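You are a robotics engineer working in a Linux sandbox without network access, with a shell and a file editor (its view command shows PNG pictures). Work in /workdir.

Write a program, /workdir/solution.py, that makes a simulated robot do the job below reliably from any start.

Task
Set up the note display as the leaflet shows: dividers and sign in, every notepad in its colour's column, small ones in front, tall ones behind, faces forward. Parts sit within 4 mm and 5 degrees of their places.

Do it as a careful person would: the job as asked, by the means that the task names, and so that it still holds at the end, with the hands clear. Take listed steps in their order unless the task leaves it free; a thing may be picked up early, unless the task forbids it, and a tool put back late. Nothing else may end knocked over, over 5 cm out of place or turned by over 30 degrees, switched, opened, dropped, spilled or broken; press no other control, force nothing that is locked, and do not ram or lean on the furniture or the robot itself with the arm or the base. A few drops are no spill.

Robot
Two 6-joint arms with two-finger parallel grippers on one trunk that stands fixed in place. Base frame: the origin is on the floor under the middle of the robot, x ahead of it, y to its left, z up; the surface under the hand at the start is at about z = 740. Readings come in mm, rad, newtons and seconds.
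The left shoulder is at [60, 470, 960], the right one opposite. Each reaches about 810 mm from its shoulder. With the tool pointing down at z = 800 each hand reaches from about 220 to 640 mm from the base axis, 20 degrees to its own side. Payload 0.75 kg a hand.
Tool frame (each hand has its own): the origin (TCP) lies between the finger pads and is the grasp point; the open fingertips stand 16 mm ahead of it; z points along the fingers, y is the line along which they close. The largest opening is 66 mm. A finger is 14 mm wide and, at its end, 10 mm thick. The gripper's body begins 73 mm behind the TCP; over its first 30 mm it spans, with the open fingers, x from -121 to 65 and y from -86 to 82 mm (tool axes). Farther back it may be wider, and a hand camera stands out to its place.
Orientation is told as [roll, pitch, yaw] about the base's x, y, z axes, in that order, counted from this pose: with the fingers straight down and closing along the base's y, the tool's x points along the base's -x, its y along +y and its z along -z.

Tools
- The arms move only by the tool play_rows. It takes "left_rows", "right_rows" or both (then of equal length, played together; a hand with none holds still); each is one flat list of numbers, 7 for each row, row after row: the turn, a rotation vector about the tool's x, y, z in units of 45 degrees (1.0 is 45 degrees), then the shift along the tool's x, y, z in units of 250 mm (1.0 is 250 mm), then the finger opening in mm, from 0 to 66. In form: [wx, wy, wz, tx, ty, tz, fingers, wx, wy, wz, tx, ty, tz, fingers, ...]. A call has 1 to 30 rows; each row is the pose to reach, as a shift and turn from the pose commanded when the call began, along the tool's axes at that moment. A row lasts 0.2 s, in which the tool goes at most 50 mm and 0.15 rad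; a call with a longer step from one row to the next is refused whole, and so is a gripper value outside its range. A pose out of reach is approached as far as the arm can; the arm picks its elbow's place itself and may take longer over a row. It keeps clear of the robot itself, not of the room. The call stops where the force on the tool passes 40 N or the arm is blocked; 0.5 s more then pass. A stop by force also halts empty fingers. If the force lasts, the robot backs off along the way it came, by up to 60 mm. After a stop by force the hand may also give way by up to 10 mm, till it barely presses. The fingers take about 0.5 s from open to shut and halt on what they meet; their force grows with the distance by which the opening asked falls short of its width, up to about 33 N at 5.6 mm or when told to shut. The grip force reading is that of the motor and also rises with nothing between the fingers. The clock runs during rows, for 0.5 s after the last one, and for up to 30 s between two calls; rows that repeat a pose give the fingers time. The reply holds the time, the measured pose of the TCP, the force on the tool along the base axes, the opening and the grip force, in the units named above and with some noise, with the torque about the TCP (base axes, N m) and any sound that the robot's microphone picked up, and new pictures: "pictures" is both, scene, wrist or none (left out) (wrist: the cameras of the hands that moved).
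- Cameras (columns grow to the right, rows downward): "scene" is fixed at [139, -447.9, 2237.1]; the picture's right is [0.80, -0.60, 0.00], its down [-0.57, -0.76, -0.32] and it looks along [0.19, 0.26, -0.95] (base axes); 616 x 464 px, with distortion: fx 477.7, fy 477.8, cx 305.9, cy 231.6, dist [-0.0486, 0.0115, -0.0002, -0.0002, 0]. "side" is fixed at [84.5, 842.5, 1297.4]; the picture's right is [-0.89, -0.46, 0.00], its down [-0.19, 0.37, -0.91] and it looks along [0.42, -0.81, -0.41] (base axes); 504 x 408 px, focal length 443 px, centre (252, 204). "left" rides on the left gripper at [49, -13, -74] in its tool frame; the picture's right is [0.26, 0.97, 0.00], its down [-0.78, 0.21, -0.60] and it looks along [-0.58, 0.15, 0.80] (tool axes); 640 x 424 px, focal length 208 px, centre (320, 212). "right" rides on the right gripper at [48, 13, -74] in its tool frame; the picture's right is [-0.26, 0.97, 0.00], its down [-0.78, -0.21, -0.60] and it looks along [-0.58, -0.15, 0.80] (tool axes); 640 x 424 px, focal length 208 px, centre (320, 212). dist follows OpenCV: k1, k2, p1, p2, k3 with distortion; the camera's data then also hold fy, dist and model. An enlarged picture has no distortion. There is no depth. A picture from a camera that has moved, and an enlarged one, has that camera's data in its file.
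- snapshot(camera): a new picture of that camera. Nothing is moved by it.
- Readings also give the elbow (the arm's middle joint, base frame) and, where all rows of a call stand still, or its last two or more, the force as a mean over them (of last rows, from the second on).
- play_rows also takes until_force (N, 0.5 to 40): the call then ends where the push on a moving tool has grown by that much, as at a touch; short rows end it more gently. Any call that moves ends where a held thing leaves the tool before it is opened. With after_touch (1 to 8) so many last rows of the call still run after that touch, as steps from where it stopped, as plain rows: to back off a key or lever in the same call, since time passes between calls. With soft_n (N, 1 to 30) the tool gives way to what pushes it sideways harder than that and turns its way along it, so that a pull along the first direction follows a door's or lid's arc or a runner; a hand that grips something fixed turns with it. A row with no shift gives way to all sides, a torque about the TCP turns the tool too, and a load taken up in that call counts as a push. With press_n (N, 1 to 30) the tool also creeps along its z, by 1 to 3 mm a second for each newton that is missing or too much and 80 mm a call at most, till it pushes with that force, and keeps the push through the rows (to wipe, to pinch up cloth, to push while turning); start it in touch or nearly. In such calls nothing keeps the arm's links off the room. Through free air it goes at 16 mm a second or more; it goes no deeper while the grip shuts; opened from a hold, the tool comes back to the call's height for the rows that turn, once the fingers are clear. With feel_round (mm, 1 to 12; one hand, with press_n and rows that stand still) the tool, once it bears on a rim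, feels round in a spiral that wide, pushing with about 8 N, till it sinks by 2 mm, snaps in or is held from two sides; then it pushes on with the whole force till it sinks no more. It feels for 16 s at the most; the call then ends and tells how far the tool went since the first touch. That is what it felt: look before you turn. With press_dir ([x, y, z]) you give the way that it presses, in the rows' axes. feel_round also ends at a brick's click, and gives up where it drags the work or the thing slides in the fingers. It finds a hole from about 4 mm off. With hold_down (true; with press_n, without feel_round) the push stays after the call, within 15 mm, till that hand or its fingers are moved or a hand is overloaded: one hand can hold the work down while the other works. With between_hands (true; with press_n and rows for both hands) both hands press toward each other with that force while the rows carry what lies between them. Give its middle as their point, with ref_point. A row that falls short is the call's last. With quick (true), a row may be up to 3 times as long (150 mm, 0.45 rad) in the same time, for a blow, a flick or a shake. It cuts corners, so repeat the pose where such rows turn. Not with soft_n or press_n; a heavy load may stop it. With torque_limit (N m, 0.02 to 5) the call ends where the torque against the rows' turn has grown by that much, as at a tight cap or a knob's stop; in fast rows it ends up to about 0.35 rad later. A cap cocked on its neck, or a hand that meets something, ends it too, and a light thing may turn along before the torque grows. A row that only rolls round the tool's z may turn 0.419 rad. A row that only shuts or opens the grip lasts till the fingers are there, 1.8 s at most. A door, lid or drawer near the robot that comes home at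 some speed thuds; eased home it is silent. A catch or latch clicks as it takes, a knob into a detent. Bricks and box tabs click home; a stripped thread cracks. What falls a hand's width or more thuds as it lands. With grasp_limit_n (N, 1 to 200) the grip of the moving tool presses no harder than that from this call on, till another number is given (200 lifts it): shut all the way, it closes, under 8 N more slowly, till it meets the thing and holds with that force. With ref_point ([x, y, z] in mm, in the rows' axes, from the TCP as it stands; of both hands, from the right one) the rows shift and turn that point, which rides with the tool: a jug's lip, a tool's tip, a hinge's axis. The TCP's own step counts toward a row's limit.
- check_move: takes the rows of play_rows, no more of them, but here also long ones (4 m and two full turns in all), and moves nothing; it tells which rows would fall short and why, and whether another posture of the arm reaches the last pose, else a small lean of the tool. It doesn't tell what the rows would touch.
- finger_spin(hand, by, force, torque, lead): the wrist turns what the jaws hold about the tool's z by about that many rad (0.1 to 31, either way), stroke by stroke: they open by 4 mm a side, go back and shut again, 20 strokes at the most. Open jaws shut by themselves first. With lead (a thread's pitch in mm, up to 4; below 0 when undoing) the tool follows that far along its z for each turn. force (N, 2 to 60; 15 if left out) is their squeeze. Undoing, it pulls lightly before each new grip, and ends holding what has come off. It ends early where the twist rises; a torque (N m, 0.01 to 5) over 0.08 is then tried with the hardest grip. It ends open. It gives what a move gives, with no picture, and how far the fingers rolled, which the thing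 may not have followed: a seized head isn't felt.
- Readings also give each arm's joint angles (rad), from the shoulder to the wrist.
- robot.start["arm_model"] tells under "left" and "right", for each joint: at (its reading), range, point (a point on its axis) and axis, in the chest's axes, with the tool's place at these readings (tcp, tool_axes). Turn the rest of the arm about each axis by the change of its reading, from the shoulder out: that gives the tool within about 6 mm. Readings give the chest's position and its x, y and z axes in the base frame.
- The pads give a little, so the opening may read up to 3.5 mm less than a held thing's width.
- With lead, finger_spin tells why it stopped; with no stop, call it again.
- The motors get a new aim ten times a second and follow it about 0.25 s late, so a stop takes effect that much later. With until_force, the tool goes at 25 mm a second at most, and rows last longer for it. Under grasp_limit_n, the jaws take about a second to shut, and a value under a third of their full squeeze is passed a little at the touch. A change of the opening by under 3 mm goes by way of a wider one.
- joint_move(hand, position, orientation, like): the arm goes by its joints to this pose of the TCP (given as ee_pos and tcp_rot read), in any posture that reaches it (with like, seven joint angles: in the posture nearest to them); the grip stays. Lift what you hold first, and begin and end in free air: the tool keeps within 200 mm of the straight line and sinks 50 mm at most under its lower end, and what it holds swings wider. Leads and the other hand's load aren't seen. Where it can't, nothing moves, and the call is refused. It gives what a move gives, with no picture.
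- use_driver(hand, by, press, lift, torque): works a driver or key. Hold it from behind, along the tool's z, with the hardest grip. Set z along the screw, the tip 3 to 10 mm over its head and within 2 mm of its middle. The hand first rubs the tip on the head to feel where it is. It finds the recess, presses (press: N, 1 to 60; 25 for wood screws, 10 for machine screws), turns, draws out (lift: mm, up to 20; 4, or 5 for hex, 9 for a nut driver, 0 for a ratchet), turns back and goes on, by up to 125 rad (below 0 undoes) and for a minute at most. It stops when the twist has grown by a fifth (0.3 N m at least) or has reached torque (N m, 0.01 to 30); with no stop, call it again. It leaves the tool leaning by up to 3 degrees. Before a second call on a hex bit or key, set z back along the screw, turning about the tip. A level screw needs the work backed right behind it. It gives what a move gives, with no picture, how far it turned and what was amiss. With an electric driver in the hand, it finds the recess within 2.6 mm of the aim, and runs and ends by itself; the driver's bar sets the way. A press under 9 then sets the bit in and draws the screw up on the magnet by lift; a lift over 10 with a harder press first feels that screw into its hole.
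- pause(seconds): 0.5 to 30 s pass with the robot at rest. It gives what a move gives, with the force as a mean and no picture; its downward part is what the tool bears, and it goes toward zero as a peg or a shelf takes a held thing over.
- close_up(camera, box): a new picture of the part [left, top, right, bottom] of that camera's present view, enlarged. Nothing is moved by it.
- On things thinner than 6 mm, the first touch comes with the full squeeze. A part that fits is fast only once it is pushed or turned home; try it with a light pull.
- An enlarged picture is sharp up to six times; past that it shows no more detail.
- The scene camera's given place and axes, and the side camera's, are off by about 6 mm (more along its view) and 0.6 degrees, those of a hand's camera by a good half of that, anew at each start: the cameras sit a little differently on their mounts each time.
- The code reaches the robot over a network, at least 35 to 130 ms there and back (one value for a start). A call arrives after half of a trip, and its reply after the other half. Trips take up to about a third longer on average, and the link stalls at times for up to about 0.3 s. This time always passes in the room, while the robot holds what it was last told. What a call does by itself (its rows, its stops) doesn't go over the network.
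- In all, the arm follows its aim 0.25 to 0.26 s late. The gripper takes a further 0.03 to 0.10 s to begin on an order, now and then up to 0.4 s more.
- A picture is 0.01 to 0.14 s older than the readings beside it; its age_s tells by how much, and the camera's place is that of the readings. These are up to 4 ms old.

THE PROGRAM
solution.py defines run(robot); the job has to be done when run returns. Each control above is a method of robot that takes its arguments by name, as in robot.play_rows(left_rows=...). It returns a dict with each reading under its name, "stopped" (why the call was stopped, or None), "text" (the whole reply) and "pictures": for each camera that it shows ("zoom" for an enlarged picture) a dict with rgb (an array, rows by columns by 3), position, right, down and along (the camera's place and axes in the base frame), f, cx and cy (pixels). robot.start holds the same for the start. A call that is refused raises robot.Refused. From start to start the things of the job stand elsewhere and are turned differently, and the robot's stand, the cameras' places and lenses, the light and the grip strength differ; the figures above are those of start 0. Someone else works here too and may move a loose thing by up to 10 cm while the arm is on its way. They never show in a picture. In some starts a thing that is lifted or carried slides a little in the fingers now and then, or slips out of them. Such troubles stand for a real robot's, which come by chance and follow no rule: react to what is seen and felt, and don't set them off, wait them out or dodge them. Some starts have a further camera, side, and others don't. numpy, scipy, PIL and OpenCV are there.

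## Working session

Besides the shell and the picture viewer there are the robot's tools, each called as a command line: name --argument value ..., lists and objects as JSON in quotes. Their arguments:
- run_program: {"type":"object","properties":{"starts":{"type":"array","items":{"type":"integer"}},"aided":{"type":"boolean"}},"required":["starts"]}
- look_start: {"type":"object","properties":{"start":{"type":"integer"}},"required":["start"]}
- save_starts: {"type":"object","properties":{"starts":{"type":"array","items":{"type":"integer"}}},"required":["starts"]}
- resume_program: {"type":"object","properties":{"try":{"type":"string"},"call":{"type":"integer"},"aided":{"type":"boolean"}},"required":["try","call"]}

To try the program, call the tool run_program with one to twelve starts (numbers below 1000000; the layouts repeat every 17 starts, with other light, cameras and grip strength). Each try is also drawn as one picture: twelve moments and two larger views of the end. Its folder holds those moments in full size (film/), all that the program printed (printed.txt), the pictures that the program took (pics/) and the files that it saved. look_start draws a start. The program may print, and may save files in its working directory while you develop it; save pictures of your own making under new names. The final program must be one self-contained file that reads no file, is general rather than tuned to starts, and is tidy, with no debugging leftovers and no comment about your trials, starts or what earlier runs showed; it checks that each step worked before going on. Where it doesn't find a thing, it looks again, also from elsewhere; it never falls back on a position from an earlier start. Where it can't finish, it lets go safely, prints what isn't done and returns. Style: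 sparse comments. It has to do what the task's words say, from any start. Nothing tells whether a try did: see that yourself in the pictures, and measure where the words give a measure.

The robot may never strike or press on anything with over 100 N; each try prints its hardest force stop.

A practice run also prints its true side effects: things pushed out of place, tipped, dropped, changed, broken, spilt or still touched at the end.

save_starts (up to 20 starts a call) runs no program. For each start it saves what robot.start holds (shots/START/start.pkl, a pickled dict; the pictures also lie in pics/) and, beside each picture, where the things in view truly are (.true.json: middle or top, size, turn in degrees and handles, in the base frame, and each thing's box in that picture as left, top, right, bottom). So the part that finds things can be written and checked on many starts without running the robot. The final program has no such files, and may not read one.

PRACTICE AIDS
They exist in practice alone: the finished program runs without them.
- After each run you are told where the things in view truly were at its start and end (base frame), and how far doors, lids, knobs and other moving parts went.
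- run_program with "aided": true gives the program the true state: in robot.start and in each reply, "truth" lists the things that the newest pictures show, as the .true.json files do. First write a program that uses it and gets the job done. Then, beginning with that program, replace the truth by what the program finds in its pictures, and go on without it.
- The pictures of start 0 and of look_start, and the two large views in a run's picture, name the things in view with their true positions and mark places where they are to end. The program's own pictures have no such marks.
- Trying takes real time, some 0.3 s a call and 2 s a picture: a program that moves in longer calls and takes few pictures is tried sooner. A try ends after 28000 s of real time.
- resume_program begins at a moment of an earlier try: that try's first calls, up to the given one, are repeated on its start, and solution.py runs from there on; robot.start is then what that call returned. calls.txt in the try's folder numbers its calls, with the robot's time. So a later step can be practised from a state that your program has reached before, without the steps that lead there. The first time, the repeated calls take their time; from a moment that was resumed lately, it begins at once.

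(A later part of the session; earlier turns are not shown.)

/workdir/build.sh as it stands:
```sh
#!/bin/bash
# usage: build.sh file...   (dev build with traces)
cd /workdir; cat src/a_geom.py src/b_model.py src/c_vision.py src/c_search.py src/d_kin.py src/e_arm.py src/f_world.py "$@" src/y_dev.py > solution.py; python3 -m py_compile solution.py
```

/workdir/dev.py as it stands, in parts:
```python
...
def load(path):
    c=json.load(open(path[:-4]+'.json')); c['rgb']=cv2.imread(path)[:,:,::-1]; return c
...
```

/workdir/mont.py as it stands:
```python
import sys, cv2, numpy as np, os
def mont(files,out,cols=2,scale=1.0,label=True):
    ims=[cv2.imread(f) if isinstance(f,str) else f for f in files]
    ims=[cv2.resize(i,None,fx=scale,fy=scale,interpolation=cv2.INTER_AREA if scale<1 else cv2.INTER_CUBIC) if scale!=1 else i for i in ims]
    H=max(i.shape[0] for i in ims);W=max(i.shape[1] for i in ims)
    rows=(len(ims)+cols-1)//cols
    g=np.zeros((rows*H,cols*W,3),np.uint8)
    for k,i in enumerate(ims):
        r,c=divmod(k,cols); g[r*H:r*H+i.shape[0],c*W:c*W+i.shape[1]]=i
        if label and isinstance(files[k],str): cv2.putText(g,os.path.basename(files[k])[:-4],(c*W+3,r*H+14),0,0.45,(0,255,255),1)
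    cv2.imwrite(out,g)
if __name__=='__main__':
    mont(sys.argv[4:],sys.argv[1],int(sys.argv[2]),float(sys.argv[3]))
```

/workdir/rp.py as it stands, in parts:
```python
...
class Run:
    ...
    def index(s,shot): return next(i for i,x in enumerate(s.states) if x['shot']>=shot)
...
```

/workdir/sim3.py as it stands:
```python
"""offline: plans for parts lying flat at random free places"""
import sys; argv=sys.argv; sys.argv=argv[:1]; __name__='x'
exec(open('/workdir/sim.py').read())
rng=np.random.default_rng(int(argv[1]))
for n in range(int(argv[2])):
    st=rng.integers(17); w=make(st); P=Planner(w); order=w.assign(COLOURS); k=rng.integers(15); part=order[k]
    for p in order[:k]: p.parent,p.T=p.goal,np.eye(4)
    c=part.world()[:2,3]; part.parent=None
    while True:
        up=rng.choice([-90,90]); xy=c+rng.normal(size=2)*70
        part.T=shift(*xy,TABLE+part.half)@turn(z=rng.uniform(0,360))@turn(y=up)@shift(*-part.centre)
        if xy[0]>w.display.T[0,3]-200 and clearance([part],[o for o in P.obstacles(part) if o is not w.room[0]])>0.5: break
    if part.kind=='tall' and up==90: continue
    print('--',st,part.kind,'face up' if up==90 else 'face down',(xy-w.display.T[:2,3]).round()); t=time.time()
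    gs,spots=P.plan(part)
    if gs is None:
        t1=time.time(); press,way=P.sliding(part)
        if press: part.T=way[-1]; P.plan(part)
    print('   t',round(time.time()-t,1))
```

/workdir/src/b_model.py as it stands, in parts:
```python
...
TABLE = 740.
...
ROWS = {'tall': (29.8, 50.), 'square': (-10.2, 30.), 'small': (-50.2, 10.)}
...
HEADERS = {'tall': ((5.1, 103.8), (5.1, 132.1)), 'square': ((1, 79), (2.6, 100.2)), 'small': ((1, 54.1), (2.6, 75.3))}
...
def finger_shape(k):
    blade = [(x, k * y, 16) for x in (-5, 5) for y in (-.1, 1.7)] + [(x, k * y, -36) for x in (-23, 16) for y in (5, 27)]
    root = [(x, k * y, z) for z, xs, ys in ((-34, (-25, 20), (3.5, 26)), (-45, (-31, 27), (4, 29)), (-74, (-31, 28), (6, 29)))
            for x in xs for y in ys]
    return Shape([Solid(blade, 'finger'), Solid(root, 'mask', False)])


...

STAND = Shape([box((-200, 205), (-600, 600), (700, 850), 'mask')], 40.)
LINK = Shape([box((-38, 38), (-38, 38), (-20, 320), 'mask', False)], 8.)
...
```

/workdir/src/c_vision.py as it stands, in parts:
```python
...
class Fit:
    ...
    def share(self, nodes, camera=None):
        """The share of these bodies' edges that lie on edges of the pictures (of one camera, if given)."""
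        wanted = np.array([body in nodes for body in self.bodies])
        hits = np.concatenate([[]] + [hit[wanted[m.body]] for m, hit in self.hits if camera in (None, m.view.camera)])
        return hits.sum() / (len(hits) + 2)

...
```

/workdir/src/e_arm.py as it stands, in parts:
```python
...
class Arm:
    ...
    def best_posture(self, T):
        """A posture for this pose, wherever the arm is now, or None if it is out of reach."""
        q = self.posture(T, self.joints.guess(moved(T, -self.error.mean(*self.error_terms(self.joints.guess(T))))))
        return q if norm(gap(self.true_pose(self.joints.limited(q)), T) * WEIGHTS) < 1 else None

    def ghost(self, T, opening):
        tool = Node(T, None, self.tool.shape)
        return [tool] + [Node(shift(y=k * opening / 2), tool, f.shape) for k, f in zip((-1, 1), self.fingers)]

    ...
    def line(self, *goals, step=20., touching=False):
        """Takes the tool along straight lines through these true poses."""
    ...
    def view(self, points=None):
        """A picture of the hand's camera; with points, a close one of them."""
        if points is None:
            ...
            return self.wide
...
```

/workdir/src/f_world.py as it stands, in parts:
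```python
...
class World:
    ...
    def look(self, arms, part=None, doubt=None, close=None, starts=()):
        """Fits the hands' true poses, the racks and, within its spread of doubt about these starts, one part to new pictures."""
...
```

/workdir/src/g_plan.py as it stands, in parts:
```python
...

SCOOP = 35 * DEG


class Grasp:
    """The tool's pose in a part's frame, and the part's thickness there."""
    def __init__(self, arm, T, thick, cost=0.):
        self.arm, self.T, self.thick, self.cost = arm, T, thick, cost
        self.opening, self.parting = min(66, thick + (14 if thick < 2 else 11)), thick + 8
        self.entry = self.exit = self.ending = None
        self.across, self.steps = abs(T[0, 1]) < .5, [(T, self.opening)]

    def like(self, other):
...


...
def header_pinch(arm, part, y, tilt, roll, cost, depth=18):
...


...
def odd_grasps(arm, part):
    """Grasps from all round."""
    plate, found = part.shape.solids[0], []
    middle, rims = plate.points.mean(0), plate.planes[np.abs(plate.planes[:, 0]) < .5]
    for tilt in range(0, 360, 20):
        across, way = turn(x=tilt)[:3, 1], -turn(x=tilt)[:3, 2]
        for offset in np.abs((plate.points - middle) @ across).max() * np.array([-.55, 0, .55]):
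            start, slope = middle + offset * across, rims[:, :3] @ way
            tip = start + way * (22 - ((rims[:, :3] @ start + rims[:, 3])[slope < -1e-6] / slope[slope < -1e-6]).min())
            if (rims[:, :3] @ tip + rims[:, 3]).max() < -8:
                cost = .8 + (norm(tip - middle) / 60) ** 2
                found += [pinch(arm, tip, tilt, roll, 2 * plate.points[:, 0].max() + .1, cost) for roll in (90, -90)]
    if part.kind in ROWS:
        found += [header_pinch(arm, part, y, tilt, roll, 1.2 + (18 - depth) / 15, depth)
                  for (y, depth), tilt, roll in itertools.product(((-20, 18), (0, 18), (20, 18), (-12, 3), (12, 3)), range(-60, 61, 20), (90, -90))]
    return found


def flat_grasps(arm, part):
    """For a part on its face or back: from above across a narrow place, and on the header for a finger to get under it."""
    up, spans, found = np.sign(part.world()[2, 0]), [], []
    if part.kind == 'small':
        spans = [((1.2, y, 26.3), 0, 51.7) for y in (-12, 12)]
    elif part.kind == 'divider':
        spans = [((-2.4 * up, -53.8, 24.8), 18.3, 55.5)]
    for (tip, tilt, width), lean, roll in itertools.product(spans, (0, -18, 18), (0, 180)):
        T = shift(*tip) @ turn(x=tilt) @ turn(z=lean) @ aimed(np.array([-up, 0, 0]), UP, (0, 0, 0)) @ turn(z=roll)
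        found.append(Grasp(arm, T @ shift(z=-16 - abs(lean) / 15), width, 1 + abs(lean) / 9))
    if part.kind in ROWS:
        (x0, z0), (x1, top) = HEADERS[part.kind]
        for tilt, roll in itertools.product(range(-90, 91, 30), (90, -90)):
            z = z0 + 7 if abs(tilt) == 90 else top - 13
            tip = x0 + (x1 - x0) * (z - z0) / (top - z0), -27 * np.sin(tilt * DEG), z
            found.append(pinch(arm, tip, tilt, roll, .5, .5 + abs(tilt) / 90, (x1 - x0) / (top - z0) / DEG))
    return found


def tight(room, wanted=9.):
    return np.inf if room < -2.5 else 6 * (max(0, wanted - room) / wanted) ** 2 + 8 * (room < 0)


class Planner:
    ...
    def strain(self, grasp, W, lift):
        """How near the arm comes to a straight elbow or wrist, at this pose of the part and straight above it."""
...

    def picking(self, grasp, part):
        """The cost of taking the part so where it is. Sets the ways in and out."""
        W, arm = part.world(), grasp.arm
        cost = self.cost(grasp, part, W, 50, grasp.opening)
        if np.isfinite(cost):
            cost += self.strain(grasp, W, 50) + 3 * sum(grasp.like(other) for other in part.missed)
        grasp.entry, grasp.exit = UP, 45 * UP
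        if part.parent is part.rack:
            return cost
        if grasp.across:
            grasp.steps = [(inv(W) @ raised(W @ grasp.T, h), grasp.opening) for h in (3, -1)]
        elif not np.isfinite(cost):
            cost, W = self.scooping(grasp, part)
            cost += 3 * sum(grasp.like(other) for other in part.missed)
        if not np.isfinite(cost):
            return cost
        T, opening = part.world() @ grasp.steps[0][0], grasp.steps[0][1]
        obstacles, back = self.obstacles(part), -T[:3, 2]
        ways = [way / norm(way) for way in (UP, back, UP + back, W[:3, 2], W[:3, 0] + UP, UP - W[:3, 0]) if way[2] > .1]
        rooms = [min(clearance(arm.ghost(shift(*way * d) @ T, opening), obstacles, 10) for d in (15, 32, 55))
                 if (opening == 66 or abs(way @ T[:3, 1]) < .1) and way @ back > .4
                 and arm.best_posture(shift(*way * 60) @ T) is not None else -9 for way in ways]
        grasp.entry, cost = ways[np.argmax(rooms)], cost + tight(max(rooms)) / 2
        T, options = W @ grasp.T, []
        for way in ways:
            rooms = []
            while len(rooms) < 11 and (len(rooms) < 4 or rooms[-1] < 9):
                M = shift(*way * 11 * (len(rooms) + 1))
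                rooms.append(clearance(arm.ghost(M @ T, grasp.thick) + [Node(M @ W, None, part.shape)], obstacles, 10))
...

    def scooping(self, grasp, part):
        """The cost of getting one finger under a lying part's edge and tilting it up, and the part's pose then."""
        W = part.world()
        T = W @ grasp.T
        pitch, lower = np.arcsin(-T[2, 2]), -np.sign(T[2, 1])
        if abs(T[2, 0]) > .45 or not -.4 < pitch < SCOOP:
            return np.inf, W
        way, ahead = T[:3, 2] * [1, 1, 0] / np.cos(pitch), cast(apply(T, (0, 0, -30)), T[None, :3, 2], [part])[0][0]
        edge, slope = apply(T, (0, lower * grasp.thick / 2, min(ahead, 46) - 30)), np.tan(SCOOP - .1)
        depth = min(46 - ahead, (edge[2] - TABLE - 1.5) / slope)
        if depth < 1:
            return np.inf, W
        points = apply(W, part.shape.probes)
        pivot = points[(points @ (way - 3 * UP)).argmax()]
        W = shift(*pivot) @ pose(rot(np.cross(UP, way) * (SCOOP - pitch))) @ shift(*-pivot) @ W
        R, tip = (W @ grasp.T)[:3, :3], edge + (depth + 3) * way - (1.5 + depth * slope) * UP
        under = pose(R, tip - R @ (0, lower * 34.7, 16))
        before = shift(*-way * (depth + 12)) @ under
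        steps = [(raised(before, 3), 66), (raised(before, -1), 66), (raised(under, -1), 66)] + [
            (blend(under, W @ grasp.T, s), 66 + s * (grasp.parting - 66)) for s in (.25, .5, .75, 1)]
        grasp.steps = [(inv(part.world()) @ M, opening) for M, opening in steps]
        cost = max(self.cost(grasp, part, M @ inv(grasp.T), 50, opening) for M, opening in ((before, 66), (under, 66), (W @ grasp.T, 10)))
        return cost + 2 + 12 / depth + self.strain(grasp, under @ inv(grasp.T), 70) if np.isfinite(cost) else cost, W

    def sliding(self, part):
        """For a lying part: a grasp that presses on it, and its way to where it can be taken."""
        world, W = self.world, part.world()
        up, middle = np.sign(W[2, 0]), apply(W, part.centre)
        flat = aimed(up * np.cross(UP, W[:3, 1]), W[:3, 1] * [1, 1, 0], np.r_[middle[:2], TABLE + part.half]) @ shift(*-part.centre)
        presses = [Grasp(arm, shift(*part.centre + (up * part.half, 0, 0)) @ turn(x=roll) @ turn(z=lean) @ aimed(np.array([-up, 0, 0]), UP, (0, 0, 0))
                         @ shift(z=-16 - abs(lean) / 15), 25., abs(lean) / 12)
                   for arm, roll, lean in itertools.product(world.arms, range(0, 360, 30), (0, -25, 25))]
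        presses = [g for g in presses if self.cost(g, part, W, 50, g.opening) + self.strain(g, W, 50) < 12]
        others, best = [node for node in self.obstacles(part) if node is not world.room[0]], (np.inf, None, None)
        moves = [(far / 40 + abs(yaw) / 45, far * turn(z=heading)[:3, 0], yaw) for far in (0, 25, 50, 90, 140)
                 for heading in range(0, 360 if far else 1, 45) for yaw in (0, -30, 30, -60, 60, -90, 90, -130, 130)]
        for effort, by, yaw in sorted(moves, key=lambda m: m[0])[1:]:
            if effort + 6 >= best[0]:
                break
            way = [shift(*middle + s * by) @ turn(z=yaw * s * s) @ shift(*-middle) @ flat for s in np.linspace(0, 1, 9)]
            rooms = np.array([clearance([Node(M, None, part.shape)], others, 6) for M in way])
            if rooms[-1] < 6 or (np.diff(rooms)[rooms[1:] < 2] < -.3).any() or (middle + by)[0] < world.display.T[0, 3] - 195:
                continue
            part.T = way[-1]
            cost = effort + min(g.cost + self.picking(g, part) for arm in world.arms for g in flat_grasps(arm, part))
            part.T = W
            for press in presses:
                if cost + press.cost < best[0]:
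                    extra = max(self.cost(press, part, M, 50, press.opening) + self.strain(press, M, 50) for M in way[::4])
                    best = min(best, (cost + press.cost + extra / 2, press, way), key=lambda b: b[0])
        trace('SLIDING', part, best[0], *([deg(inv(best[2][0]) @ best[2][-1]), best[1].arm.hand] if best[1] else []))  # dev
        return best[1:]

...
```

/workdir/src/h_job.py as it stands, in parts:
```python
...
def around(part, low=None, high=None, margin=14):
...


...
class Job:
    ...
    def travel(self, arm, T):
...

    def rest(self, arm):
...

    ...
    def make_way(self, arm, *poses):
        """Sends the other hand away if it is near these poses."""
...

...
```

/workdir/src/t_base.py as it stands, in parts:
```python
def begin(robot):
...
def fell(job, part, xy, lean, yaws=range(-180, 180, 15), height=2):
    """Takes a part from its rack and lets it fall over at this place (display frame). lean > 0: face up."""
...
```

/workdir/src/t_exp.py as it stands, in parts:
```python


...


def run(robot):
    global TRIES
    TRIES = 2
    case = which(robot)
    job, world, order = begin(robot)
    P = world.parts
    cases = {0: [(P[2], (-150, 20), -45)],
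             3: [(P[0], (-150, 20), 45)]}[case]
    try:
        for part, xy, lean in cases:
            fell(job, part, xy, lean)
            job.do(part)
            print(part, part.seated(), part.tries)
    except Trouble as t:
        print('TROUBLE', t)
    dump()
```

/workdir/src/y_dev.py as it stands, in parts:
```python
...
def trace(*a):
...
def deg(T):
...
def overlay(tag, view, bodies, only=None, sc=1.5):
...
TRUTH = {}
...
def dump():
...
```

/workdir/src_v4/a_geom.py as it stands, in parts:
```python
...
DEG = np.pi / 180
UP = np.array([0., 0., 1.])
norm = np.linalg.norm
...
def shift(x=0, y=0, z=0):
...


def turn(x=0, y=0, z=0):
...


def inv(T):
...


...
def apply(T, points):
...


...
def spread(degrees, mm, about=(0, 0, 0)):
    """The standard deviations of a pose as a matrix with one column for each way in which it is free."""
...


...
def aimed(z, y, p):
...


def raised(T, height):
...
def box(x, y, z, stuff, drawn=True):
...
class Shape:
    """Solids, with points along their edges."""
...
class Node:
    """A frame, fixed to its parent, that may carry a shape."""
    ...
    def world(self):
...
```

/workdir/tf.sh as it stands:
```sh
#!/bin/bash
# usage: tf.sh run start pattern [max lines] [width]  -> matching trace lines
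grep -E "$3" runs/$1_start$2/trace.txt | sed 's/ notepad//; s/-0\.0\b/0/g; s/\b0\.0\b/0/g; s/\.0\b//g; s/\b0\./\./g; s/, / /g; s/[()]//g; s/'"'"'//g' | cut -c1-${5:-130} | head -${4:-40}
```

```bash
cd /workdir; ./tf.sh 026 0 '^(PLAN|TROUBLE|FOUND|FELLED|REFUSED|SHORT|STOPPED|SLID|MISSED|CLOSED|  step)' 40 200; echo; ./tf.sh 026 3 '^(PLAN|TROUBLE|FOUND|FELLED|REFUSED|SHORT|STOPPED|SLID|MISSED|CLOSED|INHAND|  step)' 40 240
```

```text
CLOSED green square 0 32.6 [-.1 .6 -.3 .5 .3 .8]
FELLED green square .65 [-35.2 -35.2 -84.9 383.5 -112.5 747]
FOUND green square 1.79 astray [-68.8 -69.3 -68.4 383 -116.4 745.5] T[-1.3 .8 .6]
PLAN green square 11.93 |r tilt 60 lean -2 roll -1 th .5 at [2 20 86] [-3.5 4]
  step 64.1 [.5 -.5 -.9 -2.4 -6.6 -6.4] [-9.2 -13.2 19.1] 27
  step 65.5 [-.1 -1.3 .9 -5.9 -2.8 -12.6] [-.2 18.5 -2.8] 28
  step 51.3 [.2 -.9 0 -2.4 2.2 -3.7] [1.2 14.5 7.4] 29
  step 37.1 [.2 .2 -.5 1.3 1.1 1.7] [4.3 14.4 -9.9] 30
  step 23.2 [-.1 0 .6 -2 -1.4 -.9] [1.8 8 -7.4] 31
  step 8.2 [0 0 .2 -1.4 .6 -.2] [6.7 22.5 -7.7] 32
MISSED green square 0 24.9 [-.1 -.2 -.1 -1.2 -.3 -.2]
TROUBLE the fingers did not shut on the green square as they should [.1 65.8 24.9 0] [384.2 -116.3 744.2] call 114
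FOUND green square 1.75 astray [-71.8 -67.3 -71.2 380.9 -129.8 745.6] T[-1.8 .3 .6]
PLAN green square 10.97 |r tilt 60 lean -2 roll -1 th .5 at [2 20 86] [-3.5 4]
  step 63.8 [.5 -.1 -.4 -1.6 -6.7 -5.7] [-11.9 -17 22.5] 48
  step 65.7 [-.4 -1.7 1.1 -6.7 -1.4 -14.7] [.4 20.9 -3.6] 49
  step 51.1 [.2 -1.6 0 -4.1 3.3 -5.1] [1.9 18.8 6.8] 50
  step 36.9 [.4 .2 -.3 1.7 1.6 1] [3.1 11.7 -8.8] 51
  step 22.8 [-.4 -.1 0 -1.1 .9 -.2] [-1 .3 -7] 52
  step 7.5 [-.1 0 .1 -.2 -1 .4] [6 18.5 -10.6] 53
MISSED green square .1 25.3 [.2 .2 .1 .4 -2.1 .1]
TROUBLE the fingers did not shut on the green square as they should [.1 65.8 25.3 .1] [382.1 -129.8 744.6] call 168

CLOSED pink small 0 33.4 [-.1 0 .3 .6 0 1]
FELLED pink small .76 [-29.4 38.3 70.9 371.6 -106.5 747]
FOUND pink small 1.76 astray [-57.9 75.8 58 372.1 -110.2 745.1] T[-.4 -.1 .1]
PLAN pink small 8.47 |r tilt 180 lean 90 roll 0 th 51.7 at [1 -12 26] |l tilt -100 lean 0 roll -1 th 9.2 at [0 16 23] |r tilt 0 lean -4 roll -1 th .5 at [1 0 58] [0 1.5] [406.6 21.1 975.7] [434 5.8 942.4]
  step 63.2 [-.4 .2 -.3 -.9 2.9 -1.3] [-10.3 -11.2 6.2] 26
CLOSED pink small 53.5 32.8 [-.9 0 -.1 -2.7 4.7 -2.1]
PLAN pink small 8.37 |r tilt -176 lean 84 roll -1 th 53.8 at [2 -14 27] |l tilt -60 lean 0 roll 1 th 9.3 at [0 22 35] |r tilt 20 lean -4 roll 1 th .5 at [1 -10 59] [0 1.5] [407.2 -36 963.2] [395.2 -70.2 926.6]
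INHAND 32.1 [0 .2 -.2 -.3 .1 .3]
CLOSED pink small 9.2 33.5 [.1 .2 0 -.3 -.2 -.5]
INHAND 32.8 [.4 .1 -.7 .3 .4 -.2]
CLOSED pink small 0 31.5 [0 -.1 .2 .2 .2 -1.2]
INHAND 31.6 [0 -.2 .1 .8 .1 -1.7]
```

```bash
cd /workdir; python3 mont.py v/a.png 3 0.48 runs/026_start0/ov/0{27,28,29,30,31,32}.jpg
```

```text
(no output)
```

View /workdir/v/a.png

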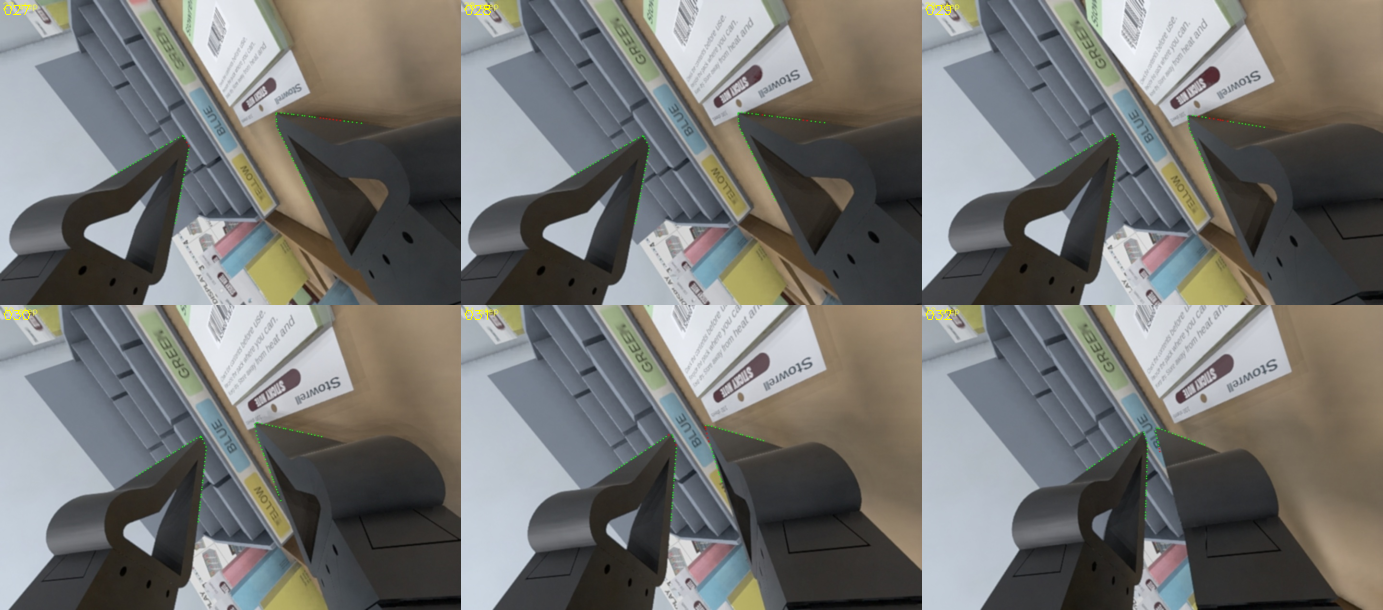

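```bash
cd /workdir; python3 sim.py 0 5 > /tmp/before.txt 2>&1; python3 - <<'E'
p='src/b_model.py'; s=open(p).read()
s=s.replace("""STAND = Shape""","""# What a finger touches with is thicker at the tip than what the camera sees of it.
REACHING = {k: Shape(finger_shape(k).solids + [box((-7, 7), (0, 10 * k), (-2, 16), 'mask')]) for k in (-1, 1)}
STAND = Shape""")
open(p,'w').write(s)
p='src/e_arm.py'; s=open(p).read()
s=s.replace("[Node(shift(y=k * opening / 2), tool, f.shape) for k, f in zip((-1, 1), self.fingers)]","[Node(shift(y=k * opening / 2), tool, REACHING[k]) for k in (-1, 1)]")
open(p,'w').write(s)
p='src/g_plan.py'; s=open(p).read()
s=s.replace("SCOOP = 35 * DEG\n\n\n","")
a=s.index("    if part.kind in ROWS:\n        (x0, z0), (x1, top) = HEADERS[part.kind]\n        for tilt, roll in itertools.product(range(-90, 91, 30)")
b=s.index("def tight(")
s=s[:a]+"""    if part.kind in ROWS:
        for tilt, roll in itertools.product(range(-40, 41, 20), (90, -90)):
            found.append(header_pinch(arm, part, 8 * np.sin(tilt * DEG), tilt, roll, 1 + abs(tilt) / 30, 8))
            found[-1].scoop = True
    return found


"""+s[b:]
s=s.replace("shift(z=-16 - abs(lean) / 15)","shift(z=-16 - abs(lean) / 8)")
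s=s.replace("self.across, self.steps = abs(T[0, 1]) < .5, [(T, self.opening)]","self.across, self.scoop, self.steps = abs(T[0, 1]) < .5, False, [(T, self.opening)]")
a=s.index("        W, arm = part.world(), grasp.arm\n        cost = self.cost(grasp, part, W, 50, grasp.opening)")
b=s.index("        T, opening = part.world() @ grasp.steps[0][0]")
s=s[:a]+"""        W, arm = part.world(), grasp.arm
        cost, W = self.scooping(grasp, part) if grasp.scoop else (self.cost(grasp, part, W, 50, grasp.opening), W)
        if np.isfinite(cost):
            cost += self.strain(grasp, W, 50) + 3 * sum(grasp.like(other) for other in part.missed)
        grasp.entry, grasp.exit = UP, 45 * UP
        if part.parent is part.rack or not np.isfinite(cost):
            return cost
        if grasp.across:
            grasp.steps = [(inv(W) @ raised(W @ grasp.T, h), grasp.opening) for h in (3, -1)]
"""+s[b:]
s=s.replace("if (opening == 66 or abs(way @ T[:3, 1]) < .1) and way @ back > .4","if (grasp.scoop or abs(way @ T[:3, 1]) < .1) and way @ back > .4")
a=s.index("    def scooping(")
b=s.index("    def sliding(")
s=s[:a]+'''    def scooping(self, grasp, part):
        """One finger pushes against the header's edge and carries it up, till the pad stands between the fingers.
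        Gives the cost, and the pad's pose then."""
        W, (x, top) = part.world(), HEADERS[part.kind][1]
        up, now = np.sign(W[2, 0]), np.arcsin(W[2, 2]) / DEG
        edge, foot = np.array([x, 0, top]), np.array([-up * part.half, 0, 1])
        height, way = apply(W, edge)[2] - TABLE, -W[:3, 2] * [1, 1, 0] / np.cos(now * DEG)
        slope = 60 if height > 5.5 else 82
        if height < 1 or abs(W[2, 1]) > .2:
            return np.inf, W

        def tilted(angle, slid):
            return shift(*way * slid) @ W @ shift(*foot) @ turn(y=up * (angle - now)) @ shift(*-foot)

        def tool(angle, slid, back, opening):
            by = apply(tilted(angle, slid), edge) - apply(end, edge) + end[:3, :3] @ (up * opening / 2, 0, back)
            return shift(*by) @ end @ grasp.T

        end = tilted(slope, 18)
        lowest = min(apply(n.world(), n.shape.probes)[:, 2].min() for n in grasp.arm.ghost(tool(now, 0, 0, 66), 66)[1:])
        back = max(8., (TABLE - lowest) / end[2, 2])
        steps = [(raised(tool(now, slid, back, 66), h), 66) for slid, h in ((-7, 3), (-7, -1), (4, -1))]
        steps += [(tool(now + s * (50 - now), 4 + 14 * s, back, 66), 66) for s in (.25, .5, .75, 1)]
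        steps += [(tool(slope - 4, 18, back * .7, 36), 36), (tool(slope, 18, back * .4, 14), 14), (end @ grasp.T, 14)]
        grasp.steps = [(inv(W) @ T, opening) for T, opening in steps]
        cost = max(self.cost(grasp, part, raised(T, 1) @ inv(grasp.T), 0, opening) for T, opening in steps[1::2])
        return cost + self.strain(grasp, steps[1][0] @ inv(grasp.T), 70) if np.isfinite(cost) else cost, end

'''+s[b:]
open(p,'w').write(s)
E
python3 sim.py 0 5 > /tmp/after.txt 2>&1; diff <(grep PLAN /tmp/before.txt | cut -c1-150) <(grep PLAN /tmp/after.txt | cut -c1-150) | sed 's/ notepad//' | head -40; timeout 300 python3 -W error::RuntimeWarning sim3.py 1 8 2>&1 | cut -c1-200 | sed 's/ notepad//' | tail -60
```

```text
4c4
< PLAN yellow tall 5.32 |r tilt 40 lean 0 roll -1 th 0.5 at [5, -10, 110] |l tilt -60 lean 0 roll 1 th 0.5 at [5, 20, 115] [0.0, 1.5] [419.9, -6
---
> PLAN yellow tall 5.52 |r tilt 40 lean 0 roll -1 th 0.5 at [5, -20, 110] |l tilt -60 lean 0 roll 1 th 0.5 at [5, 20, 115] [0.0, 1.5] [419.9, -6
7c7
< PLAN pink tall 5.05 |l tilt -40 lean 0 roll 1 th 9.3 at [0, 8, 85] |r tilt 60 lean 0 roll -1 th 0.5 at [5, -10, 115] [0.0, 1.5] [422.4, 22.8, 
---
> PLAN pink tall 5.07 |l tilt -40 lean 0 roll 1 th 9.3 at [0, 16, 85] |r tilt 60 lean 0 roll -1 th 0.5 at [5, -10, 115] [0.0, 1.5] [422.4, 18.8,
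10c10
< PLAN green square 7.05 |l tilt -60 lean 0 roll 1 th 9.3 at [0, 8, 60] |r tilt 20 lean -4 roll 1 th 0.5 at [1, -20, 84] [-3.5, 4.0] [388.7, -58
---
> PLAN green square 7.13 |l tilt -60 lean 0 roll 1 th 9.3 at [0, 8, 60] |r tilt 20 lean -4 roll 1 th 0.5 at [1, -20, 84] [-3.5, 4.0] [388.7, -58
12c12
< PLAN yellow small 5.3 |r tilt 40 lean -3 roll -1 th 0.5 at [1, -10, 60] |l tilt -60 lean -2 roll 1 th 0.5 at [2, 20, 61] [0.0, 1.5] [422.7, -6
---
> PLAN yellow small 5.39 |r tilt 40 lean -3 roll -1 th 0.5 at [1, -20, 60] |l tilt -60 lean -2 roll 1 th 0.5 at [2, 20, 61] [0.0, 1.5] [422.7, -
23c23
< PLAN pink tall 5.05 |l tilt -40 lean 0 roll 1 th 9.3 at [0, 8, 85] |r tilt 60 lean 0 roll -1 th 0.5 at [5, -10, 115] [0.0, 1.5] [322.4, -57.2,
---
> PLAN pink tall 5.07 |l tilt -40 lean 0 roll 1 th 9.3 at [0, 16, 85] |r tilt 60 lean 0 roll -1 th 0.5 at [5, -10, 115] [0.0, 1.5] [322.4, -61.2
-- 8 square face down [-152.  152.]
PLAN yellow square 12.61 |r tilt -20 lean -4 roll 1 th 0.5 at [1, -3, 85] |l tilt -80 lean 0 roll 1 th 9.2 at [0, 16, 66] [0.0, 4.0] [395.3, 73.3, 917.5]
   t 1.7
-- 0 small face up [-148. -149.]
PLAN green small 9.73 |r tilt 180 lean 90 roll 0 th 51.7 at [1, 12, 26] |l tilt 100 lean 0 roll 1 th 9.2 at [0, -16, 23] |r tilt 0 lean -4 roll -1 th 0.5 at [1, 0, 58] [-2.5, 2.5] [449.9, 21.1
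   t 3.8
-- 11 small face down [-174.  133.]
PLAN pink small 2.88 |r tilt 0 lean -4 roll 1 th 0.5 at [1, 0, 59] [-2.5, 2.5]
   t 0.8
-- 10 tall face down [  54. -392.]
SLIDING green tall 4.78 [90.0, 0.0, 0.0, 0.0, 51.3, 51.3] right
PLAN green tall 2.93 |r tilt 40 lean 0 roll -1 th 0.5 at [5, 5, 118] [0.0, 1.5]
   t 3.6
-- 6 small face down [-139.  -90.]
PLAN yellow small 7.38 |r tilt 180 lean -90 roll 0 th 51.7 at [1, -12, 26] |l tilt -60 lean -2 roll 1 th 0.5 at [2, 20, 61] [0.0, 1.5] [460.9, -37.3, 955.0]
   t 3.7
-- 15 square face down [-160.  407.]
PLAN green square 13.99 |l tilt 0 lean -4 roll -1 th 0.5 at [1, 0, 84] |r tilt -120 lean 0 roll -1 th 9.2 at [0, 19, 28] |l tilt 120 lean 0 roll -1 th 9.2 at [0, -19, 28] |r tilt 10 lean -4 ro
   t 2.6
-- 1 small face up [-184.   83.]
PLAN pink small 2.86 |r tilt 0 lean -4 roll 1 th 0.5 at [1, 0, 59] [-2.5, 2.5]
   t 0.6
-- 13 small face up [-165.  385.]
PLAN blue small 9.62 |l tilt 180 lean 90 roll 0 th 51.7 at [1, -12, 26] |r tilt 0 lean -4 roll -1 th 0.5 at [1, 20, 58] [-2.5, 2.5] [371.0, -30.5, 944.2]
   t 5.1
```

```bash
cd /workdir; python3 - <<'E'
p='src/t_exp.py'; s=open(p).read()
s=s.replace("3: [(P[0], (-150, 20), 45)]}","3: [(P[2], (-150, 20), 45)]}")
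open(p,'w').write(s)
E
./build.sh src/g_plan.py src/h_job.py src/t_base.py src/t_exp.py
```

```text
(no output)
```

run_program --starts '[0,3]'

```text
start 0: the program ran to its end; ended at 217 s after 184 calls; force stops 0; side effects: none; picture: runs/027_start0/film.png
truly, at the start (base frame, mm): small bagged notepad middle [330.0, 160.0, 784.0], turned -90.0 degrees; small bagged notepad middle [370.0, 160.0, 784.0], turned -90.0 degrees; square bagged notepad middle [410.0, 160.0, 796.0], turned -90.0 degrees; square bagged notepad middle [450.0, 160.0, 796.0], turned -90.0 degrees; tall bagged notepad middle [490.0, 160.0, 812.0], turned -90.0 degrees; tall bagged notepad middle [530.0, 160.0, 812.0], turned -90.0 degrees; small bagged notepad middle [385.0, -340.0, 784.0], turned -90.0 degrees; small bagged notepad middle [425.0, -340.0, 784.0], turned -90.0 degrees; square bagged notepad middle [465.0, -340.0, 796.0], turned -90.0 degrees; square bagged notepad middle [505.0, -340.0, 796.0], turned -90.0 degrees; tall bagged notepad middle [545.0, -340.0, 812.0], turned -90.0 degrees; tall bagged notepad middle [585.0, -340.0, 812.0], turned -90.0 degrees; display divider middle [464.0, -468.0, 805.0], turned -89.0 degrees; display divider middle [464.0, -498.0, 805.0], turned -89.0 degrees; display divider middle [465.0, -528.0, 805.0], turned -89.0 degrees; header sign middle [480.0, 282.0, 788.0], turned -14.0 degrees
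truly, at the end (base frame, mm): small bagged notepad middle [330.0, 160.0, 784.0], turned -90.0 degrees; small bagged notepad middle [370.0, 160.0, 784.0], turned -90.0 degrees; square bagged notepad middle [376.0, -79.0, 745.0], turned 180.0 degrees; square bagged notepad middle [450.0, 160.0, 796.0], turned -90.0 degrees; tall bagged notepad middle [490.0, 160.0, 812.0], turned -90.0 degrees; tall bagged notepad middle [530.0, 160.0, 812.0], turned -90.0 degrees; small bagged notepad middle [385.0, -340.0, 784.0], turned -90.0 degrees; small bagged notepad middle [425.0, -340.0, 784.0], turned -90.0 degrees; square bagged notepad middle [465.0, -340.0, 796.0], turned -90.0 degrees; square bagged notepad middle [505.0, -340.0, 796.0], turned -90.0 degrees; tall bagged notepad middle [545.0, -340.0, 812.0], turned -90.0 degrees; tall bagged notepad middle [585.0, -340.0, 812.0], turned -90.0 degrees; display divider middle [464.0, -468.0, 805.0], turned -89.0 degrees; display divider middle [464.0, -498.0, 805.0], turned -89.0 degrees; display divider middle [465.0, -528.0, 805.0], turned -89.0 degrees; header sign middle [480.0, 282.0, 788.0], turned -14.0 degrees
green square notepad False 2

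start 3: the program ran to its end; ended at 216 s after 178 calls; force stops 0; side effects: none; picture: runs/027_start3/film.png
truly, at the start (base frame, mm): small bagged notepad middle [396.0, 186.0, 784.0], turned -96.0 degrees; small bagged notepad middle [436.0, 181.0, 784.0], turned -96.0 degrees; square bagged notepad middle [475.0, 177.0, 796.0], turned -96.0 degrees; square bagged notepad middle [515.0, 172.0, 796.0], turned -96.0 degrees; tall bagged notepad middle [555.0, 168.0, 812.0], turned -96.0 degrees; tall bagged notepad middle [595.0, 163.0, 812.0], turned -96.0 degrees; small bagged notepad middle [379.0, -353.0, 784.0], turned -90.0 degrees; small bagged notepad middle [419.0, -353.0, 784.0], turned -90.0 degrees; square bagged notepad middle [459.0, -353.0, 796.0], turned -90.0 degrees; square bagged notepad middle [499.0, -352.0, 796.0], turned -90.0 degrees; tall bagged notepad middle [539.0, -352.0, 812.0], turned -90.0 degrees; tall bagged notepad middle [579.0, -352.0, 812.0], turned -90.0 degrees; display divider middle [581.0, -489.0, 805.0], turned -125.0 degrees; display divider middle [564.0, -514.0, 805.0], turned -125.0 degrees; display divider middle [546.0, -538.0, 805.0], turned -125.0 degrees; header sign middle [490.0, 284.0, 788.0], turned -3.0 degrees
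truly, at the end (base frame, mm): small bagged notepad middle [396.0, 186.0, 784.0], turned -96.0 degrees; small bagged notepad middle [436.0, 181.0, 784.0], turned -96.0 degrees; square bagged notepad middle [371.0, -82.0, 745.0], turned -15.0 degrees; square bagged notepad middle [515.0, 172.0, 796.0], turned -96.0 degrees; tall bagged notepad middle [555.0, 168.0, 812.0], turned -96.0 degrees; tall bagged notepad middle [595.0, 163.0, 812.0], turned -96.0 degrees; small bagged notepad middle [379.0, -353.0, 784.0], turned -90.0 degrees; small bagged notepad middle [419.0, -353.0, 784.0], turned -90.0 degrees; square bagged notepad middle [459.0, -353.0, 796.0], turned -90.0 degrees; square bagged notepad middle [499.0, -352.0, 796.0], turned -90.0 degrees; tall bagged notepad middle [539.0, -352.0, 812.0], turned -90.0 degrees; tall bagged notepad middle [579.0, -352.0, 812.0], turned -90.0 degrees; display divider middle [581.0, -489.0, 805.0], turned -125.0 degrees; display divider middle [564.0, -514.0, 805.0], turned -125.0 degrees; display divider middle [546.0, -538.0, 805.0], turned -125.0 degrees; header sign middle [490.0, 284.0, 788.0], turned -3.0 degrees
green square notepad False 2
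```

```bash
cd /workdir; for s in 0 3; do ./tf.sh 027 $s '^(PLAN|TROUBLE|FOUND|FELLED|REFUSED|SHORT|STOPPED|SLID|MISSED|CLOSED|INHAND|  step)' 30 200; echo; done
```

```text
CLOSED green square .1 32.9 [.2 0 -.1 -.8 -1.3 .6]
FELLED green square .65 [-35.2 -35.2 -84.9 383.4 -112.5 747]
FOUND green square 1.79 astray [-69.4 -68.9 -69 382.7 -115.5 745.5] 
PLAN green square 4.2 |r tilt 20 lean -4 roll -1 th .5 at [1 3 85] [0 1.5]
  step 65.4 [-.1 -.2 0 -.7 .5 0] [.9 4.1 5.8] 27
  step 65.9 [-.1 -.1 .1 -1.4 1.1 -1.7] [10.7 25.3 -7.6] 28
  step 65.9 [0 -.2 0 -.8 .2 -1.2] [9.8 20.7 -6.5] 29
  step 65.9 [-.2 -.2 .2 -.6 1.4 -1.1] [9 20.9 -6.4] 30
  step 65.9 [-.2 0 .3 -1.1 .4 -1.5] [9.2 20 -5] 31
  step 65.9 [-.1 -.2 -.1 -1.1 1 -1.1] [8.5 18.8 -3.4] 32
  step 35.9 [-.3 -.1 0 .3 1.7 .6] [-7.9 -16 1.8] 33
  step 13.8 [-.2 .1 -.1 0 -.2 -.7] [-8.4 -15.7 2.3] 34
  step 13.8 [-.2 0 .1 -1.2 1.3 -.1] [-3.5 -7.4 1.5] 35
MISSED green square .1 25.6 [-.3 -.4 0 -1.6 2.6 -.7]
TROUBLE the fingers did not shut on the green square as they should [0 65.7 25.6 .1] [382.7 -116 745.2] call 119
FOUND green square 1.77 astray [-69.8 -68.6 -69.3 382.3 -118 745.7] 
PLAN green square 4.07 |r tilt 20 lean -4 roll 1 th .5 at [1 3 85] [0 1.5]
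  step 65.9 [.2 .3 .3 2 .3 -3.4] [4 8.8 9.1] 52
  step 66.1 [.3 .2 .4 2.4 -1.6 -4.5] [10.4 23.4 -5.9] 53
  step 66.1 [.4 .3 .3 1.7 -2.2 -1.2] [9.9 21.5 -7.1] 54
  step 66.1 [0 .2 .4 1.5 -.4 -.9] [9 21.8 -5.7] 55
  step 66.1 [.2 0 0 2.1 -.4 -1.2] [9.5 20.2 -5] 56
  step 66.1 [.3 .2 -.1 2.1 -.8 -1.4] [8.8 18.7 -3.5] 57
  step 36.2 [.1 .1 .2 .3 .1 .7] [-7.8 -14.1 3] 58
  step 14.1 [-.1 0 .1 -1 -.2 .1] [-6.5 -14.8 2.6] 59
  step 14.1 [-.2 0 .1 -.7 .4 .1] [-7.4 -14.4 2.7] 60
MISSED green square 0 26.1 [.2 -.2 .2 -.8 -2.2 .1]
TROUBLE the fingers did not shut on the green square as they should [0 65.7 26.1 0] [383 -118.2 745.6] call 181

CLOSED green square .1 32.8 [0 .1 .3 .1 -.4 .4]
FELLED green square .76 [-29.4 38.3 70.9 368.3 -118.6 747]
FOUND green square 1.79 astray [-57.9 75.9 58 364.7 -123.5 745.6] 
PLAN green square 8.88 |r tilt 0 lean -4 roll -1 th .5 at [1 0 84] [-3.5 4]
  step 64.7 [-.1 .1 0 .1 .2 -2.5] [7.3 13.1 11.4] 26
  step 66.2 [.4 .2 0 -1 -3 -3.4] [12.9 19 -5.7] 27
  step 66.2 [.4 .1 .3 .8 -1.6 -1] [10.4 15.7 -6.6] 28
  step 66.2 [0 .3 .2 .8 -.6 -1.8] [12.8 16.8 -5] 29
  step 66.2 [-.1 .1 .2 .3 -1.9 .1] [12.8 16.8 -3.9] 30
  step 66.2 [.1 .1 .2 2.7 -.7 .2] [8.8 10.5 -3.4] 31
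  step 36.2 [.1 0 .2 .8 -.7 -.7] [10.8 14.5 -1.7] 32
  step 14.3 [.1 .2 -.3 .1 -2 .5] [-8.6 -12.3 .6] 33
  step 14.3 [-.1 0 .1 -1.2 .1 1.4] [-8.9 -11.3 1.9] 34
MISSED green square 0 25.6 [.1 0 .1 -1.1 -1.4 .8]
TROUBLE the fingers did not shut on the green square as they should [.1 66.2 25.6 0] [365.6 -123.6 745.1] call 116
FOUND green square 1.79 astray [-57.7 76 58.1 364.1 -125.3 745.7] 
PLAN green square 8.78 |r tilt 0 lean -4 roll 1 th .5 at [1 0 84] [-3.5 4]
  step 64.9 [0 -.1 -.2 -.8 -.6 -3.3] [-15.5 -22 8.1] 49
  step 66.1 [-.4 0 0 .4 1.6 -3.9] [12.2 18.9 -5] 50
  step 66 [-.1 -.2 .1 -.5 .5 -.6] [11 17 -6.2] 51
  step 66 [.1 .1 0 -.7 .4 -1.2] [10.3 15.3 -6.3] 52
  step 66 [-.4 -.1 .3 -1.4 1.2 -.9] [12.4 17.8 -4.5] 53
  step 66 [-.4 -.1 .2 -1.4 1.8 -.3] [12.3 15.6 -3.4] 54
  step 35.7 [-.4 0 .3 -1.6 2.2 -.9] [10.7 14.3 -2.9] 55
  step 13.7 [-.3 -.2 .1 -1.2 2.5 .6] [-9.3 -12.8 .2] 56
  step 13.7 [0 -.1 .1 .1 1.1 .8] [-9.5 -11.5 .9] 57
MISSED green square 0 25.9 [-.1 0 .1 .3 2.4 .7]
TROUBLE the fingers did not shut on the green square as they should [0 66.2 25.9 0] [363.7 -125.6 746.1] call 175
```

```bash
cd /workdir; python3 mont.py v/a.png 3 0.48 runs/027_start0/ov/0{27,28,29,30,31,32}.jpg
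```

```text
(no output)
```

View /workdir/v/a.png

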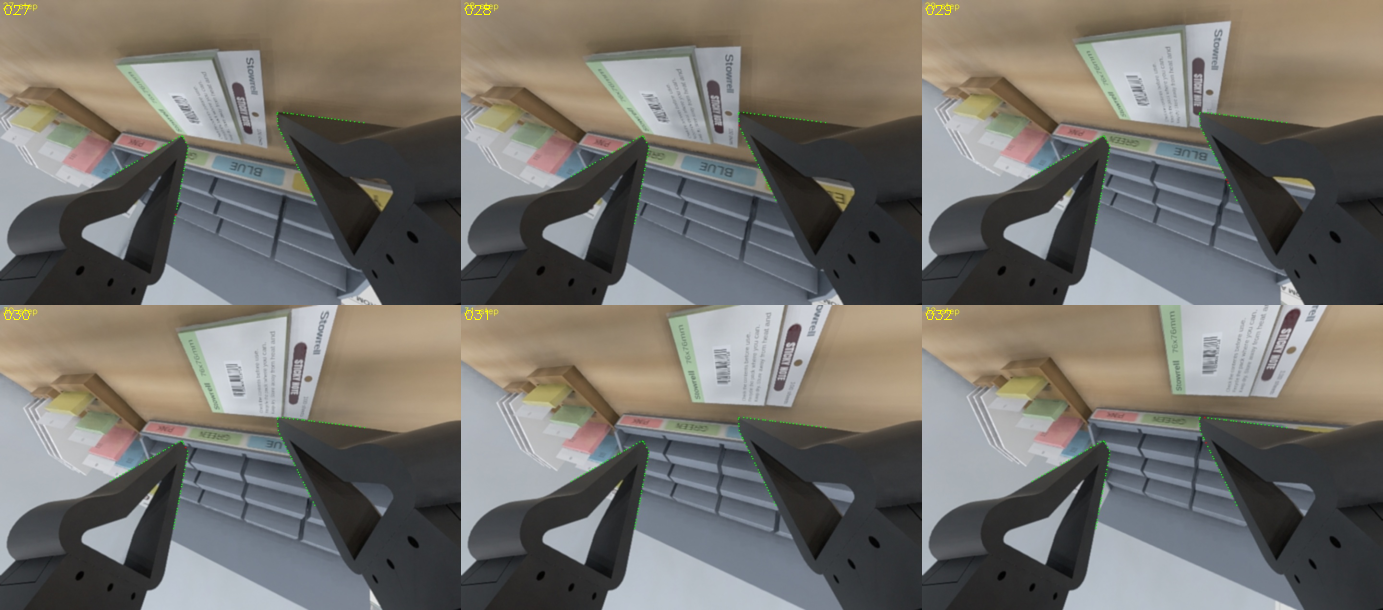

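```bash
cd /workdir; python3 - <<'E'
import json
d=json.load(open('/workdir/shots/0/pics/000_scene.true.json')) if __import__('os').path.exists('/workdir/shots/0/pics/000_scene.true.json') else None
import glob; f=glob.glob('/workdir/shots/0/**/*scene*true.json',recursive=True); d=json.load(open(f[0])); t=d['things'] if isinstance(d,dict) else d
for x in t[:1]+t[2:3]+t[4:5]+t[-2:]: print(x)
E
cat > src/t_exp2.py <<'E'


def true_of(part, arm):
    arm.view()
    c = apply(part.world(), part.middle)
    t = min((x for x in TRUTH['log'][-1] if part.kind in x['name']), key=lambda x: norm(c - x['centre']), default=None)
    return t and (t['centre'], t.get('turn'))


def finger_pose(tip, way, pitch, opening=66, roll=1):
    """Pose with the lower finger's inner tip corner at tip, pointing along way and down by pitch."""
    z = np.cos(pitch * DEG) * way - np.sin(pitch * DEG) * UP
    n = np.sin(pitch * DEG) * way + np.cos(pitch * DEG) * UP
    return aimed(z, n * roll, tip + n * opening / 2 - 16 * z)


def run(robot):
    job, world, order = begin(robot)
    part, arm = world.parts[2], world.right
    D = world.display.T
    try:
        way = np.array([0, 1., 0])
        spot = np.r_[D[:2, 3] + (-140, -20), TABLE]
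        for pitch in (90, 75, 60, 48):
            roll = min((1, -1), key=lambda r: arm.best_posture(finger_pose(spot, way, pitch, 66, r)) is None)
            def at(h): return finger_pose(spot + h * UP, way, pitch, 66, roll)
            arm.grip = 66.
            job.travel(arm, at(30)); world.look([arm]); arm.line(at(14), step=5); 
            out = []
            for h in (9, 6, 3, 0, -3, -6):
                arm.line(at(h), step=3, touching=True)
                if h in (9, -6): world.look([arm])
                out.append((h, round(min(apply(arm.tool.T, (0, k * 33, 16))[2] for k in (-1, 1)) - TABLE, 1), round(arm.opening, 1)))
            trace('PROBE', pitch, roll, out)
            arm.line(at(40))
        job.rest(arm)
        fell(job, part, (-150, 20), -45)
        for pitch, press, push, rise in ((62, 0, 10, 35), (72, 0, 10, 35), (52, 0, 10, 35)):
            W = part.world()
            way = -W[:3, 2] * [1, 1, 0]; way /= norm(way)
            edge = apply(W, (2.6, 0, 100.2)); edge[2] = TABLE
            roll = min((1, -1), key=lambda r: arm.best_posture(finger_pose(edge, way, pitch, 66, r)) is None)
            def at(u, h): return finger_pose(edge + u * way + h * UP, way, pitch, 66, roll)
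            job.make_way(arm, W, arm.tool.T)
            job.travel(arm, at(-10, 45)); world.look([arm], part, spread(1, 1, part.middle), around(part))
            edge = apply(part.world(), (2.6, 0, 100.2)); edge[2] = TABLE
            arm.line(at(-10, 12), step=8); arm.line(at(-10, -press), step=4, touching=True)
            def note(tag):
                p = min((apply(arm.tool.T, (0, k * arm.opening / 2, 16)) for k in (-1, 1)), key=lambda p: p[2]) - edge
                trace('SCOOP', pitch, tag, np.array([p @ way, p[2]]), true_of(part, arm), overlay('s', arm.wide, arm.fingers, arm.fingers))
            note('down')
            for u in (0, push):
                arm.line(at(u, -press), step=3, touching=True); note('push')
            for far in (8, 16, 30):
                arm.line(at(push + far * np.cos(rise * DEG), 4 + far * np.sin(rise * DEG)), step=3, touching=True); note('rise')
            arm.line(at(-5, 25), at(-5, 60))
            fit = world.look([arm], part, spread((6, 1, 1), (1, 7, 7), part.centre), around(part, margin=40), [shift(*way * u) @ part.T for u in range(0, 45, 5)])
            trace('AFTER', fit.share([part]), deg(inv(W) @ part.T))
    except Trouble as t:
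        print('TROUBLE', t)
    dump()
E
./build.sh src/g_plan.py src/h_job.py src/t_base.py src/t_exp2.py
```

```text
{'name': 'small bagged notepad', 'centre': [330.0, 160.0, 784.0], 'size': [79.0, 10.0, 75.0], 'yaw': -90.0, 'tilt': 0, 'foot_top_z': [746.0, 821.0], 'box': [235, 181, 252, 208]}
{'name': 'square bagged notepad', 'centre': [410.0, 160.0, 796.0], 'size': [79.0, 10.0, 100.0], 'yaw': -90.0, 'tilt': 0, 'foot_top_z': [746.0, 846.0], 'box': [257, 175, 271, 195]}
{'name': 'tall bagged notepad', 'centre': [490.0, 160.0, 812.0], 'size': [79.0, 10.0, 132.0], 'yaw': -90.0, 'tilt': 0, 'foot_top_z': [746.0, 878.0], 'box': [274, 156, 290, 181]}
{'name': 'display divider', 'centre': [465.0, -528.0, 805.0], 'size': [5.0, 137.0, 118.0], 'yaw': -89.0, 'tilt': 0, 'foot_top_z': [746.0, 864.0], 'box': [390, 323, 433, 356]}
{'name': 'header sign', 'centre': [480.0, 282.0, 788.0], 'size': [200.0, 4.0, 85.0], 'yaw': -14.0, 'tilt': 0, 'foot_top_z': [746.0, 831.0], 'box': [249, 127, 287, 149]}
```

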